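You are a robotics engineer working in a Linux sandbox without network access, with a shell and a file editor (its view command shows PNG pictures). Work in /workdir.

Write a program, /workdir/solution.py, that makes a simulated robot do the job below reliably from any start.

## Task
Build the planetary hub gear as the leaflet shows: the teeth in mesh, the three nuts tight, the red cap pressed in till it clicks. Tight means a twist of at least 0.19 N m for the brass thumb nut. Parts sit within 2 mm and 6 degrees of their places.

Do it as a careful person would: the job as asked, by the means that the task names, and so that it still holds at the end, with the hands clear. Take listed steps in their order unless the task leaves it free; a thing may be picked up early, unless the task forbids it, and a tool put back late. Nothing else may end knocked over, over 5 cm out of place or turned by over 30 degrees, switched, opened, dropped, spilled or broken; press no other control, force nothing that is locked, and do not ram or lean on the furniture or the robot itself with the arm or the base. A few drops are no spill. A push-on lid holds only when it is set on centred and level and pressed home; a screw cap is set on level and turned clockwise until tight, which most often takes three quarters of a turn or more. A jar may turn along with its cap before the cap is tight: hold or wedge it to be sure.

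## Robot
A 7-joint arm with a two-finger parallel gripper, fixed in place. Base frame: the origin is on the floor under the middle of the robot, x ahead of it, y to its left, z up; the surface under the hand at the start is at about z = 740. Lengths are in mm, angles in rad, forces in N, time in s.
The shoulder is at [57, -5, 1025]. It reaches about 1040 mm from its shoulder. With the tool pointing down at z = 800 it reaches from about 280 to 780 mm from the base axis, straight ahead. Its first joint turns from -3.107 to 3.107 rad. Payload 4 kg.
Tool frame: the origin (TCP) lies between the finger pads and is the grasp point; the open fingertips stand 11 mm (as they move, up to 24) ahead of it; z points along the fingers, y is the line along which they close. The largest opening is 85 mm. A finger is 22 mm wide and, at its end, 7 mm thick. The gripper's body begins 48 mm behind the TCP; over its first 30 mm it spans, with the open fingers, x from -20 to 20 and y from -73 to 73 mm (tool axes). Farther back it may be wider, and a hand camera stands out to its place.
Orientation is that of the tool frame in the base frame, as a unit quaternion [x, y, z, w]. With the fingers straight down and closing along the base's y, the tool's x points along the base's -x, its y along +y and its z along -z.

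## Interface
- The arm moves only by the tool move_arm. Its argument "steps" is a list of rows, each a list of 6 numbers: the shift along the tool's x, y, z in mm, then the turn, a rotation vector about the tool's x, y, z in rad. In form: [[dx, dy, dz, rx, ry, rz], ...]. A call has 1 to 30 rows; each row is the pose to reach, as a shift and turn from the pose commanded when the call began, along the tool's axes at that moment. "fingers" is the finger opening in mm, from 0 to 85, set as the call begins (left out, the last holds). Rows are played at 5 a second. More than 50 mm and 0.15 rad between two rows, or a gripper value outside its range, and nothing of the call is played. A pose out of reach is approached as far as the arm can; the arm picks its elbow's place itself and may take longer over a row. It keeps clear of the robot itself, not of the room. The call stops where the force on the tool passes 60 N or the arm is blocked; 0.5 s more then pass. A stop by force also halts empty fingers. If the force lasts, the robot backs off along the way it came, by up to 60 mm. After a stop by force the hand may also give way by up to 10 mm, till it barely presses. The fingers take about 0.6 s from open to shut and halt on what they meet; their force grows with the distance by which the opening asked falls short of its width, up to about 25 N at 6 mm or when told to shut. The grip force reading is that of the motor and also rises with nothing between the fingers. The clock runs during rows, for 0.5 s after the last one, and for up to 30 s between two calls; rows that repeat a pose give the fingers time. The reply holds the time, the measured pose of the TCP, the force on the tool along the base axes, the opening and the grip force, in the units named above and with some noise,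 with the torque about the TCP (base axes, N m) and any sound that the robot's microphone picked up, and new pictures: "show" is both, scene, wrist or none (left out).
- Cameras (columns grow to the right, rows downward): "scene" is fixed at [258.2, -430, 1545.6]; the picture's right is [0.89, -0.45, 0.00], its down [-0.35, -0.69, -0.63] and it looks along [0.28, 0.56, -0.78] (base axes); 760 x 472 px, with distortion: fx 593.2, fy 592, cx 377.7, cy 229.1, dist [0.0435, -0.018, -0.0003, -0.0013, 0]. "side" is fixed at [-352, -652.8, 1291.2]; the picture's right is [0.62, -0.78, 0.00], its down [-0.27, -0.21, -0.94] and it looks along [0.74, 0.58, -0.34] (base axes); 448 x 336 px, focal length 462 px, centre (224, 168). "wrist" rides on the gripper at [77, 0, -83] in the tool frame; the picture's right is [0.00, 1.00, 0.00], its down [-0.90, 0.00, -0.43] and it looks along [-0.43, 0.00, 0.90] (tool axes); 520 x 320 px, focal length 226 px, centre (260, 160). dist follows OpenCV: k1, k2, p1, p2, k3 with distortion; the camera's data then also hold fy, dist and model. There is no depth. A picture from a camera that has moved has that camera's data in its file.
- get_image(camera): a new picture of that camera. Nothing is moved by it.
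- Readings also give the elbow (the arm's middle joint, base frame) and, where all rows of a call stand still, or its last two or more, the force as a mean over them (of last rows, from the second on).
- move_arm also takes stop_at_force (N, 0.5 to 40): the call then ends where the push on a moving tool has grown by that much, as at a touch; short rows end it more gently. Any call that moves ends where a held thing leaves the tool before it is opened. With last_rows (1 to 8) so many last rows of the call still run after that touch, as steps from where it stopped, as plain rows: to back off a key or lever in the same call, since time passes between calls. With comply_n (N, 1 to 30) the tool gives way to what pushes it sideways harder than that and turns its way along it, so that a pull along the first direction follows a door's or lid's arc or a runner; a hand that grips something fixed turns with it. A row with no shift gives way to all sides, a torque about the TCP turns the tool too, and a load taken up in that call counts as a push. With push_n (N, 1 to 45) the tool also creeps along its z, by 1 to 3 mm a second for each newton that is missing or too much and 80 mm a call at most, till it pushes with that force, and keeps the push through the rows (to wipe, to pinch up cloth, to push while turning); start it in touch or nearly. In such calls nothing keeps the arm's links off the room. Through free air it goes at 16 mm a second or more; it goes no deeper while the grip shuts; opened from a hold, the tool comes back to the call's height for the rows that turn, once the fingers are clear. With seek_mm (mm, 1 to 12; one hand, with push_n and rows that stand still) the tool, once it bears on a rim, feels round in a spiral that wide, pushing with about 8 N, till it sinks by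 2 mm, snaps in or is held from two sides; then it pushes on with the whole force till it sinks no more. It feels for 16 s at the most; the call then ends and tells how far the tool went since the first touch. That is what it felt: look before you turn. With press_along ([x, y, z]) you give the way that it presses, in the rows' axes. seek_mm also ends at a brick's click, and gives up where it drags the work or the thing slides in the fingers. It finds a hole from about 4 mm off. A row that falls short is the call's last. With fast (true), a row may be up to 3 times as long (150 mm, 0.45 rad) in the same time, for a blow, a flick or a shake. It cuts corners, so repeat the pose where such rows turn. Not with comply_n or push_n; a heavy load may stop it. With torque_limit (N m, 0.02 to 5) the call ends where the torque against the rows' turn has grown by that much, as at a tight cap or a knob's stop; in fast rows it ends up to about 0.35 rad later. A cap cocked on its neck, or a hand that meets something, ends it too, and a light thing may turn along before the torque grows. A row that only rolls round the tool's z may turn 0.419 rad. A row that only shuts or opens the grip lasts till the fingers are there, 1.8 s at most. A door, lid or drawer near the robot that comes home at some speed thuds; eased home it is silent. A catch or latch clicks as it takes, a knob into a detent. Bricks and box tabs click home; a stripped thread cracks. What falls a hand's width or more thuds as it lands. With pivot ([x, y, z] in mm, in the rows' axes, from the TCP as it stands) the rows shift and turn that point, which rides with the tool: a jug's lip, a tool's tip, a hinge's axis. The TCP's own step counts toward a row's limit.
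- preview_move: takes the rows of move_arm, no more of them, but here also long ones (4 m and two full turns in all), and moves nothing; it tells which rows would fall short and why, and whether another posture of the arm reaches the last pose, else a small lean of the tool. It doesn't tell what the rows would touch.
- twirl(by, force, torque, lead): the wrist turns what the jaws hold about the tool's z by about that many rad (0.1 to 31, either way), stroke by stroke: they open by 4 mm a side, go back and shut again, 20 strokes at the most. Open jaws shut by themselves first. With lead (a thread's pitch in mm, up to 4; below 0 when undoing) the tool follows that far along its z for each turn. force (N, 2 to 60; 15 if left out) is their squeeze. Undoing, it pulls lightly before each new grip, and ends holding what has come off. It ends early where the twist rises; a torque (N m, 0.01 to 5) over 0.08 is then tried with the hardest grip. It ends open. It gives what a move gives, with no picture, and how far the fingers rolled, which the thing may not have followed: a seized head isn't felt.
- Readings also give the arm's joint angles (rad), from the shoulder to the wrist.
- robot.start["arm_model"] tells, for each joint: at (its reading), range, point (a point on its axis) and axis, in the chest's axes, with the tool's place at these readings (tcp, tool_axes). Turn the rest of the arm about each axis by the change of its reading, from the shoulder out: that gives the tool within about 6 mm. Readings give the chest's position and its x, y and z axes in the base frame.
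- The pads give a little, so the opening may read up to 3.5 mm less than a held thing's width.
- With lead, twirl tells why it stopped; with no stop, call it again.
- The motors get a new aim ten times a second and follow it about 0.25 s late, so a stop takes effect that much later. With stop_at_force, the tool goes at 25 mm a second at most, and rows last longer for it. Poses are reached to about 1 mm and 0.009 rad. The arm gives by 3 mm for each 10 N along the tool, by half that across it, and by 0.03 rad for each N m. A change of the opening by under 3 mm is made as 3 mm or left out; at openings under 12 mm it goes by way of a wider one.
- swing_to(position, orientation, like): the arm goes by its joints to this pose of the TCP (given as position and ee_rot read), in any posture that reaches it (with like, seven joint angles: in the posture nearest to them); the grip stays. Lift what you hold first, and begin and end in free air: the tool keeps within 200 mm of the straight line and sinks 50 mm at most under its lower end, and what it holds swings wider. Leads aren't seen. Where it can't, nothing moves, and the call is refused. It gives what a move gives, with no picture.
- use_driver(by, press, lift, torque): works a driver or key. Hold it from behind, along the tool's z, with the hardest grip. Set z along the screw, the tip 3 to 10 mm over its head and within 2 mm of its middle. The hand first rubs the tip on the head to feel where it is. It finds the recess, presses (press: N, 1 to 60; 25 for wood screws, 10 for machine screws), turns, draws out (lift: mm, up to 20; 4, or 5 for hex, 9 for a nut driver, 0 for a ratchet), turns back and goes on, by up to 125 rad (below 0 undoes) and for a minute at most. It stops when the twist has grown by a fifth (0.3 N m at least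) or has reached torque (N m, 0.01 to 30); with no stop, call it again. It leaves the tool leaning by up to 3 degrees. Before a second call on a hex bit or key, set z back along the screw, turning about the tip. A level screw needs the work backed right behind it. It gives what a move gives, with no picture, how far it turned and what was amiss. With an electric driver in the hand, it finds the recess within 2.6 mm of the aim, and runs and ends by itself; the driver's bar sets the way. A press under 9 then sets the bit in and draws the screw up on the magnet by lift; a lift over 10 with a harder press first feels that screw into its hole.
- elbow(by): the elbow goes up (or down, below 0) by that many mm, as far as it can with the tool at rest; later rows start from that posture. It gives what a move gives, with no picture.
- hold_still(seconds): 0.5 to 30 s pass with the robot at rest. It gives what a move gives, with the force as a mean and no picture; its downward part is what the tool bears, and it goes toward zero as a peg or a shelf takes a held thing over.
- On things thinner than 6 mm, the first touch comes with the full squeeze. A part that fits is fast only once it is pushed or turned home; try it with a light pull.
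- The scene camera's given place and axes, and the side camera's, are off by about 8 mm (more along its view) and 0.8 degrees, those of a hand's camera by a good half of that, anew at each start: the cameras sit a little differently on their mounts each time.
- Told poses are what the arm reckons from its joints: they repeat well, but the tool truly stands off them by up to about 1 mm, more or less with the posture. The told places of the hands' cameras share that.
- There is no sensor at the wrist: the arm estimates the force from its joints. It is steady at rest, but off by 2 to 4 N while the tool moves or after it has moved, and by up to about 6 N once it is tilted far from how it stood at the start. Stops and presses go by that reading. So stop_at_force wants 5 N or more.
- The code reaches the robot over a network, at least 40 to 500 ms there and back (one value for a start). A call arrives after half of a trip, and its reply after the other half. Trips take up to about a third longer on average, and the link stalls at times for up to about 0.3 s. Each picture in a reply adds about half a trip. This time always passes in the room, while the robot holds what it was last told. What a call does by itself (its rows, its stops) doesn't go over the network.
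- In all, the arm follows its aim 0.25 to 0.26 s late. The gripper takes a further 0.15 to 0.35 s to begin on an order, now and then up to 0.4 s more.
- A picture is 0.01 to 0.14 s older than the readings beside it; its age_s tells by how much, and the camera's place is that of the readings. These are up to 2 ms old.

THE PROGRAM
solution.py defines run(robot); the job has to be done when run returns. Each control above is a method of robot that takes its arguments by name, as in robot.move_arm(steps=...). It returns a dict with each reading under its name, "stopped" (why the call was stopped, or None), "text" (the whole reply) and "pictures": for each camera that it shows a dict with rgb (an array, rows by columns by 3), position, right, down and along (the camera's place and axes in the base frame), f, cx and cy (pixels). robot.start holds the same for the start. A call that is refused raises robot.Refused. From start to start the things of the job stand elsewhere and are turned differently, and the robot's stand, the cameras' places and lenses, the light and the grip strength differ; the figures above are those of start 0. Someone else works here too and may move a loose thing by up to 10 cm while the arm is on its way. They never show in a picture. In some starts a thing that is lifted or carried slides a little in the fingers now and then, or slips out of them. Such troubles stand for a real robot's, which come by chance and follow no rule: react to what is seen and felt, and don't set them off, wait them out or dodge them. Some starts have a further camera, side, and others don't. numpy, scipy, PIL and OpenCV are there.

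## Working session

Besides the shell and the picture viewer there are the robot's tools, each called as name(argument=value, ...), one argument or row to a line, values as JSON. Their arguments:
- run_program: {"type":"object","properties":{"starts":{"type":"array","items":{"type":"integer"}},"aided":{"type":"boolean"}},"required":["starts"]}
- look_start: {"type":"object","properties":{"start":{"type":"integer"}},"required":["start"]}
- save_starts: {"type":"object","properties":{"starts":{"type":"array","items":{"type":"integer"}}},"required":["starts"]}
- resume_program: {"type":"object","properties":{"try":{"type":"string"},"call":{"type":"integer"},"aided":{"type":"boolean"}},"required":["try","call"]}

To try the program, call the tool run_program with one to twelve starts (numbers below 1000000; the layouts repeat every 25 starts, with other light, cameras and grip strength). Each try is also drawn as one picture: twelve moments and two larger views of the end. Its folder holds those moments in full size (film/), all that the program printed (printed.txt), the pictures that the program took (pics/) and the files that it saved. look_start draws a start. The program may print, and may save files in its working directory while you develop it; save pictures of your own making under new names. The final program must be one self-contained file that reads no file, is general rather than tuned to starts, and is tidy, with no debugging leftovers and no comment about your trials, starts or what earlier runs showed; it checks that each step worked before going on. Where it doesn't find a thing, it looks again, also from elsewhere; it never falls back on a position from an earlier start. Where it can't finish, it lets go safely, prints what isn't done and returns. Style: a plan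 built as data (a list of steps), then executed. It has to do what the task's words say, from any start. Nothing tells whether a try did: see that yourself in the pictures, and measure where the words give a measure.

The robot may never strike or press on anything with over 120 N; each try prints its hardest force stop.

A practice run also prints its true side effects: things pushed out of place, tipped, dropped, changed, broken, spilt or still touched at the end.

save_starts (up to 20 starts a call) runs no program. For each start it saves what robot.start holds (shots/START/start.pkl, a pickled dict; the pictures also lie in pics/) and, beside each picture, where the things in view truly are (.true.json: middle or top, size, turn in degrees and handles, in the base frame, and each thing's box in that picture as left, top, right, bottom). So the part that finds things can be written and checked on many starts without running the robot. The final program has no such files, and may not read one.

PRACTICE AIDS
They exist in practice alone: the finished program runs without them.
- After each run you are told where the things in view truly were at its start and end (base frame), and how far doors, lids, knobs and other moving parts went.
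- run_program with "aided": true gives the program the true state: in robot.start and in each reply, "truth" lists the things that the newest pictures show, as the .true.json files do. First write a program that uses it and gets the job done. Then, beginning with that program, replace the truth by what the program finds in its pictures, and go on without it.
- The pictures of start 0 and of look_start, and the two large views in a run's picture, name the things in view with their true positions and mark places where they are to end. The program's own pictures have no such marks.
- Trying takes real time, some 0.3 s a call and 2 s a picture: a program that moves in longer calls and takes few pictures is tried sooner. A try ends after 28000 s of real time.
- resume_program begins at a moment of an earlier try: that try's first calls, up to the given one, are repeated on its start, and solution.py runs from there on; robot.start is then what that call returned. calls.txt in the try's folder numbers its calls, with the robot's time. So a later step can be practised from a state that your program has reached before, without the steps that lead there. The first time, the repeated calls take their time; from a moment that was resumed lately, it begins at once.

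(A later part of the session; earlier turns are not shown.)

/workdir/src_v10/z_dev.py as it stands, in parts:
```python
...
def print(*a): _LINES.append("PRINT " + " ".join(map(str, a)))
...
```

```bash
cd /workdir; python3 -c "
from PIL import Image, ImageDraw
import glob
ds=sorted(glob.glob('runs/036_start*'))
ims=[Image.open(sorted(glob.glob(d+'/film/11_*.png'))[0]).convert('RGB') for d in ds]
print([i.size for i in ims])
w,h=ims[0].size
for k in range(2):
    M=Image.new('RGB',(w*2,h*3))
    for j,(i,d) in enumerate(list(zip(ims,ds))[k*6:k*6+6]):
        ImageDraw.Draw(i).text((5,5),d,fill=(255,255,0))
        M.paste(i,((j%2)*w,(j//2)*h))
    M.save(f'/tmp/end036_{k}.png')
ims=[Image.open(sorted(glob.glob(d+'/pics/*_wrist.png'))[-1]).convert('RGB') for d in ds]
w,h=ims[0].size
M=Image.new('RGB',(w*3,h*4))
for j,(i,d) in enumerate(zip(ims,ds)):
    ImageDraw.Draw(i).text((5,5),d,fill=(255,255,0))
    M.paste(i,((j%3)*w,(j//3)*h))
M.save('/tmp/end036_w.png')
"
```

```text
[(640, 400), (640, 400), (640, 400), (640, 400), (640, 400), (640, 400), (640, 400), (640, 400), (640, 400), (640, 400), (640, 400), (640, 400)]
```

View /tmp/end036_w.png

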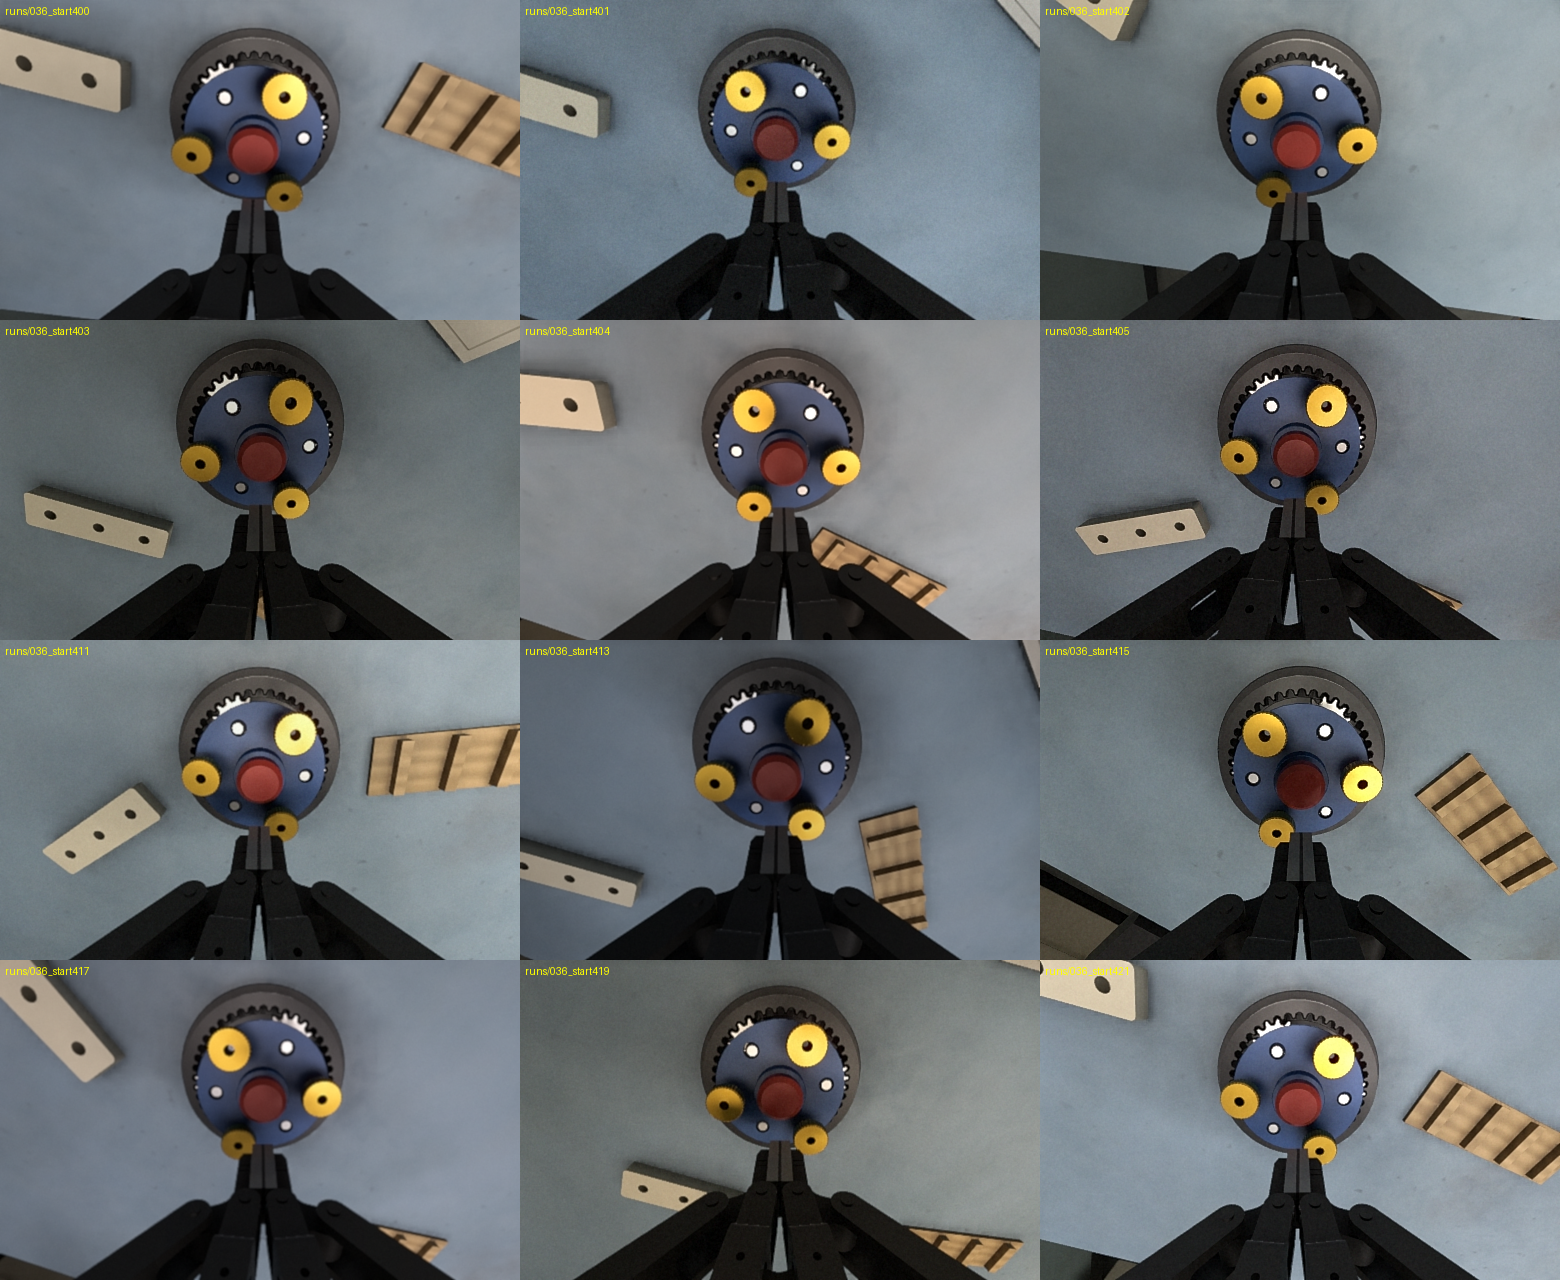

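View /tmp/end036_0.png

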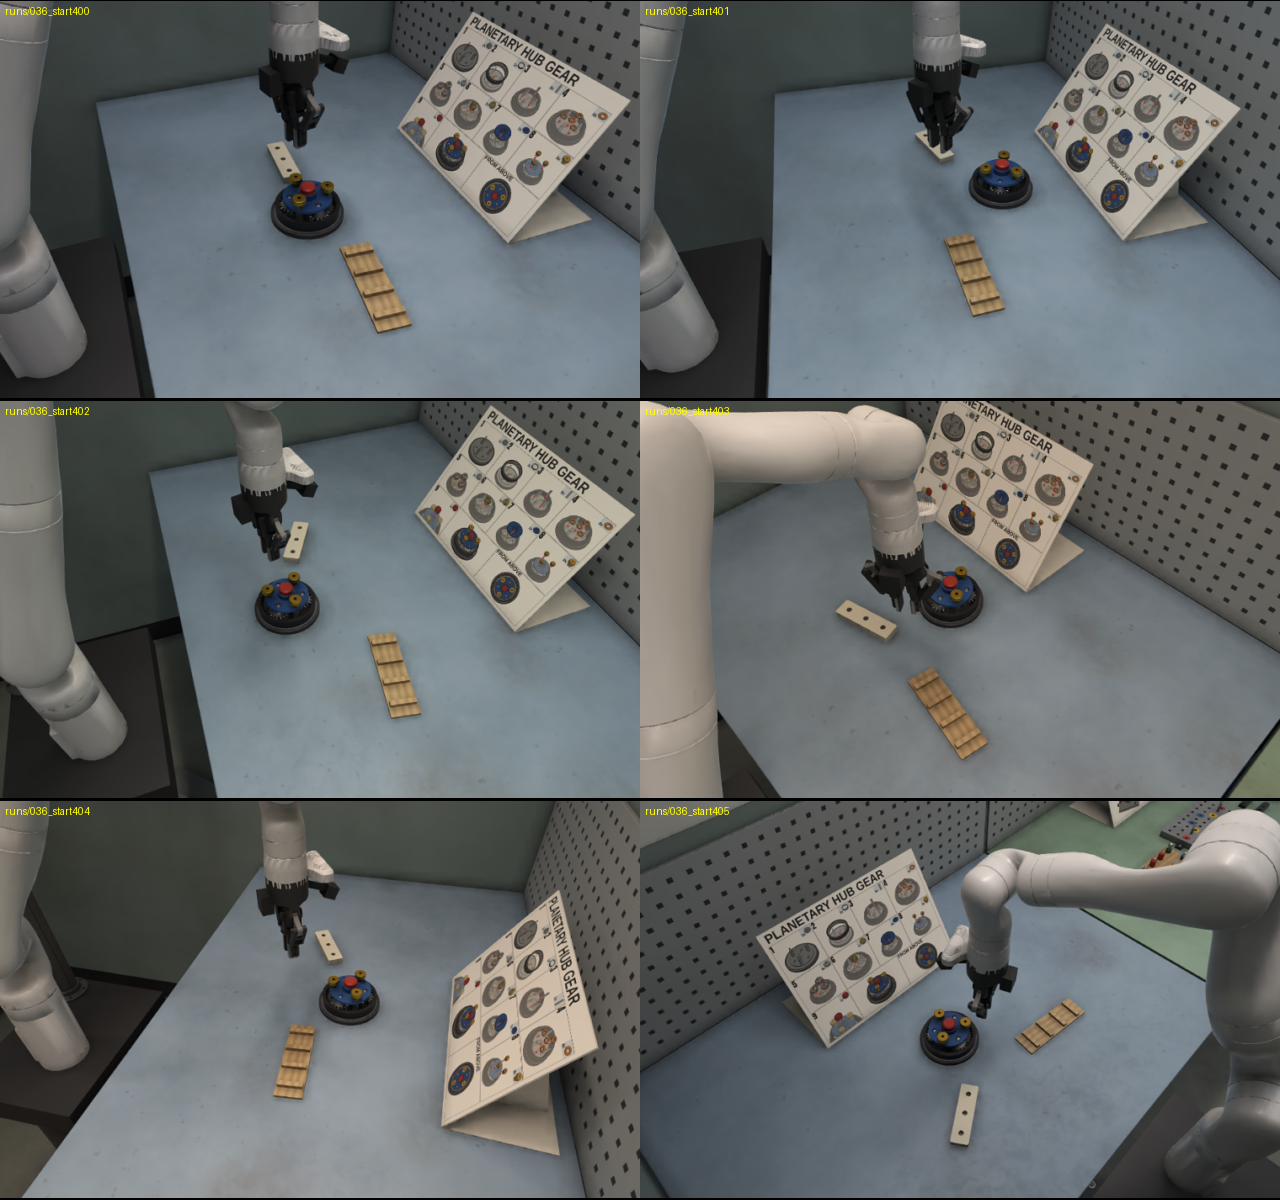

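View /tmp/end036_1.png

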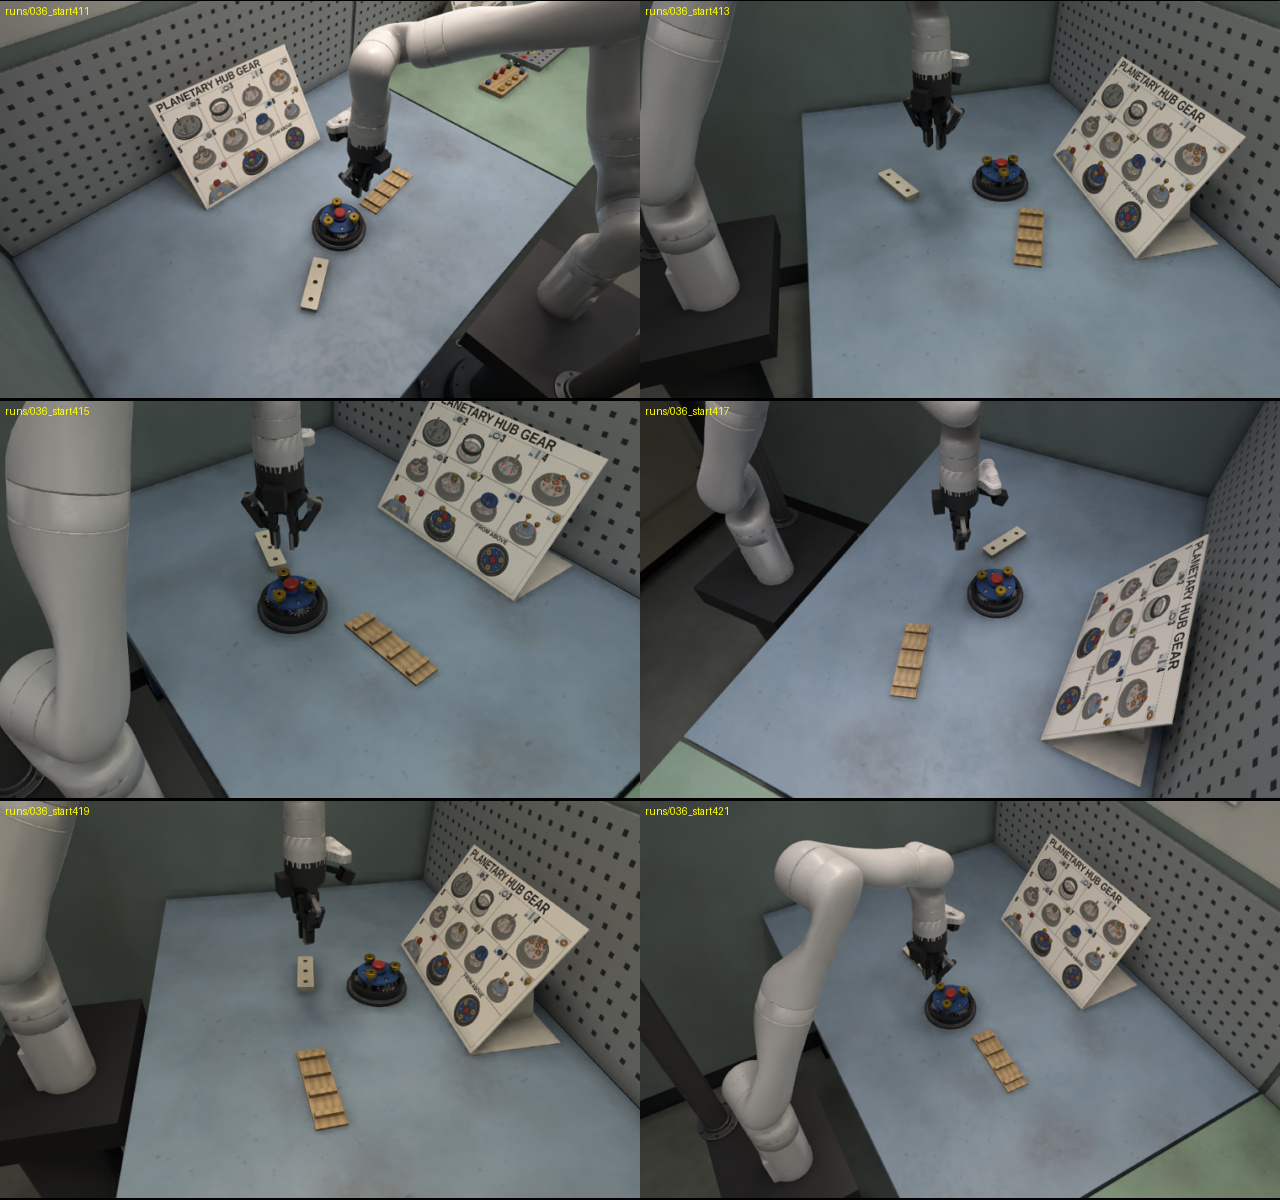

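```bash
cd /workdir; grep -n "def \|^class " solution.py | sed -n 1,200p; grep -n -i "twirl\|torque" solution.py; cat runs/036_start403/printed.txt
```

```text
32:class Trouble(Exception):
36:def wrap(angle, period=2 * np.pi):
40:def polar(radius, angle):
44:def norm(vector, axis=-1):
48:def circle(centre, radius, z, count=48):
53:def spokes(axis, count):
60:class View:
63:    def __init__(self, picture, mount):
78:    def remount(self, mount):
82:    def project(self, points):
86:    def on_plane(self, pixels, z):
91:    def hide(self, points):
96:    def hide_cylinder(self, xy, radius, low, high):
99:    def read(self, layer, pixels):
102:    def shows(self, pixels):
105:    def from_above(self, layers, z, xs, ys):
111:    def layer(self, name):
121:class Rim:
133:    def centre(self, pose):
136:    def count(self):
140:def edge_slopes(view, rim, centres, floor, offsets):
150:def coarse_fit(view, rims, pose, floor, reach):
162:def edge_pixels(view, rim, pose, floor, width=1.3):
176:def rim_misses(view, rim, pixels, pose, floor):
180:def fit_rims(view, rims, pose, floor, reach=3.0, turn_doubt=1e-4):
187:        def misses(x):
191:        def costs(x):
202:def fit_turned(view, rims, pose, floor, reach=0, swing=THIRD / 2):
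210:def tooth_phase(view, centre, z, radii, teeth):
223:def bench_colour(views):
233:def colour_layers(view, bench_hue):
240:    def over(value, low, high):
261:def changes(view, before, z):
272:def cream_patches(view, layers):
282:def leaflet_mask(view, layers, floor):
291:def spot_pin_block(view, layers, floor):
320:def spot_parts(view, bench_hue, floor, kinds):
349:def slope_of(image):
354:def plan_spectra(view, colour, z, xs, ys):
364:def outline_spectra(view, kind, middle, axis, pitch, size):
368:    def drawn(radius, *heights):
391:def match_outline(views, colours, kind, middle, axes, reach, heights, floor, solids, size=96):
415:def directions(spacing):
422:def fit_outline(views, colours, kind, near, floor, solids):
427:    def match(middle, axes, reach, heights):
449:def attitude(yaw, lean=0.0):
454:def bearing(xy):
458:def tip_length(gap):
463:class Pose:
468:    def axes(self):
471:    def shifted(self, shift):
474:    def at_height(self, z):
477:    def way_to(self, end, step=45.0, eased=False):
487:    def stretch(self):
490:    def in_reach(self, reach=WRIST_REACH):
495:    def drawn_back(self, radius=np.inf, reach=WRIST_REACH):
503:    def tips(self, gap):
507:    def hand(self, gap):
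514:def way_along(route, step, eased=False):
518:def hand_spheres(gap):
529:def clearance(poses, gap, obstacles):
537:class Arm:
544:    def __init__(self, robot):
550:    def note(self, reply, aim=None):
568:    def send(self, poses, **options):
580:    def stay(self, **options):
586:    def go(self, *route, step=45.0, eased=True, **options):
603:    def feel(self, z, force=6.0, step=1.5):
611:    def roll(self, by, step=0.41, wait=0, **options):
620:    def seek(self, force, width):
626:    def ease_off(self, force):
630:    def look(self, **options):
640:    def wrist_flipped(self):
644:    def unfold(self, end):
655:class Kind:
669:    def __post_init__(self):
675:    def depth(self, upright):
680:    def solids(self, xy, base):
683:    def fit(self, view, xy, base, reach):
688:    def phase(self, view, xy, base):
693:def thrice(rim, distance, angle):
697:def raised(rim, by):
733:class Thing:
745:    def kind(self):
748:    def stands(self):
751:    def needs_pinch(self):
755:    def middle(self, floor):
758:    def solids(self):
764:    def surface(self, floor):
770:    def settle(self, middle, axis, floor):
789:def read_cells(layer, xy):
793:class Scene:
796:    def __init__(self):
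803:    def seat(self, name, index=0):
809:    def build_solids(self):
821:    def build_top(self):
824:    def solids(self, without=None):
829:    def obstacles(self, without=None, over=0.0):
834:    def room(self, xy):
838:    def bench_top(self):
844:    def mark(self, xy, radius, bare):
847:    def easy_spots(self):
851:    def detour(self, start, end, radius):
860:    def map_bench(self, views):
882:    def take_stock(self, views, names, sought=None):
906:    def hide_build(self, views):
911:    def hide_look_alikes(self, views, name):
919:    def strays(self, views, name):
947:class Grip:
953:    def opening(self):
958:class Held:
967:class Handler(Scene):
970:    def __init__(self, robot):
978:    def held_place(self, pose):
983:    def hold_pose(self, xy, base, yaw):
989:    def cruise_height(self):
994:    def lifted(self, pose, solids):
1002:    def begin_high(self, pose):
1009:    def travel(self, end, **options):
1020:    def cross(self, end, **options):
1058:    def check_hold(self):
1062:    def raised_clear(self, pose, gap, without=None):
1071:    def eye_pose(self, xy, yaw, lean, tips, back=55.0):
1079:    def look_round(self, xy, tips):
1089:    def picture_from(self, pose):
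1093:    def touch(self, xy, yaw, height, gap=0.0, above=5.0):
1102:    def survey(self, twist=0.0):
1116:    def wanted_names(self):
1119:    def measure(self, thing):
1136:    def outline_in(self, views, thing, solids):
1155:    def locate(self, thing):
1178:    def inspect(self, thing):
1188:    def doubts(self, thing):
1191:    def find(self, name):
1215:    def usual_grips(self, thing, yaw, lean, set_lean):
1224:    def fallen_grip(self, thing, yaw, lean, set_lean):
1234:    def rough_grips(self, thing, along):
1254:    def grips(self, thing):
1280:    def choose_grip(self, thing, noted=None):
1284:        def rating(option):
1301:    def grasp(self, thing, grip):
1339:    def lift(self, by):
1345:    def pick(self, name):
1367:    def free_place(self):
1384:    def put_down(self):
1397:    def let_go(self, base, margin=6.0):
1407:    def shut_on_build(self):
1416:    def empty_hand(self):
1444:def hole_pattern(view, xy, floor):
1458:def fit_mount(views, poses, mount, floor):
1462:    def costs(x):
1481:class Job(Handler):
1484:    def __init__(self, robot):
1490:    def calibrate(self, xy):
1509:    def carrier_rims(self, built):
1517:    def look_at_build(self, xy, yaw, back=55.0, just_placed=()):
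1540:    def find_carrier_again(self):
1555:    def move_carrier(self, pose):
1560:    def draw_carrier_in(self):
1584:    def work_yaw(self, xy, height, gap=0.0, angle=0.0, period=0.2):
1594:        def rating(yaw):
1603:    def lower_in(self, xy, yaw, enter, seat, slack=1.5):
1626:    def seen_in_place(self, name, index):
1636:    def felt_in_place(self, name, index):
1643:    def in_place(self, thing, index):
1651:    def confirm(self, thing, index):
1655:    def left_near(self, name, index):
1660:    def fell_home(self, name, index):
1665:    def count_as_built(self, thing, index):
1671:    def place_carrier(self, _):
1687:    def fit_ring(self, _):
1694:    def fit_pin(self, index):
1707:    def keep_pin(self, index):
1715:    def fit_washer(self, index):
1723:    def fit_planet(self, index):
1733:    def sun_tooth(self, view):
1744:    def line_up_planets(self):
1761:    def fit_sun(self, _):
1771:    def cover_turn(self):
1778:    def fit_cover(self, _):
1786:    def stroke_range(self, xy):
1799:    def start_nut(self, index):
1820:    def nut_slack(self, index):
1828:    def turn_nut(self, index, angle, opening, step):
1842:    def tighten_nut(self, index):
1855:    def fit_cap(self, _):
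1875:    def recover(self):
1881:    def withdraw(self):
1899:class Step:
1922:def perform(job, step):
1936:def run(robot):
1838:            stopped = arm.roll(-min(angle, first - low), step, 3, fingers=opening, torque_limit=NUT_TWIST)
While trying to stand pin 1 in its hole: a move ended early (stopped in row 4: the held thing left the tool; the commanded pose is now the measured one)
While trying to start nut 2 on its stud: a move ended early (stopped in row 6: the held thing left the tool; the commanded pose is now the measured one)
While trying to start nut 3 on its stud: a move ended early (stopped in row 5: the held thing left the tool; the commanded pose is now the measured one)
The hub gear is built.
```

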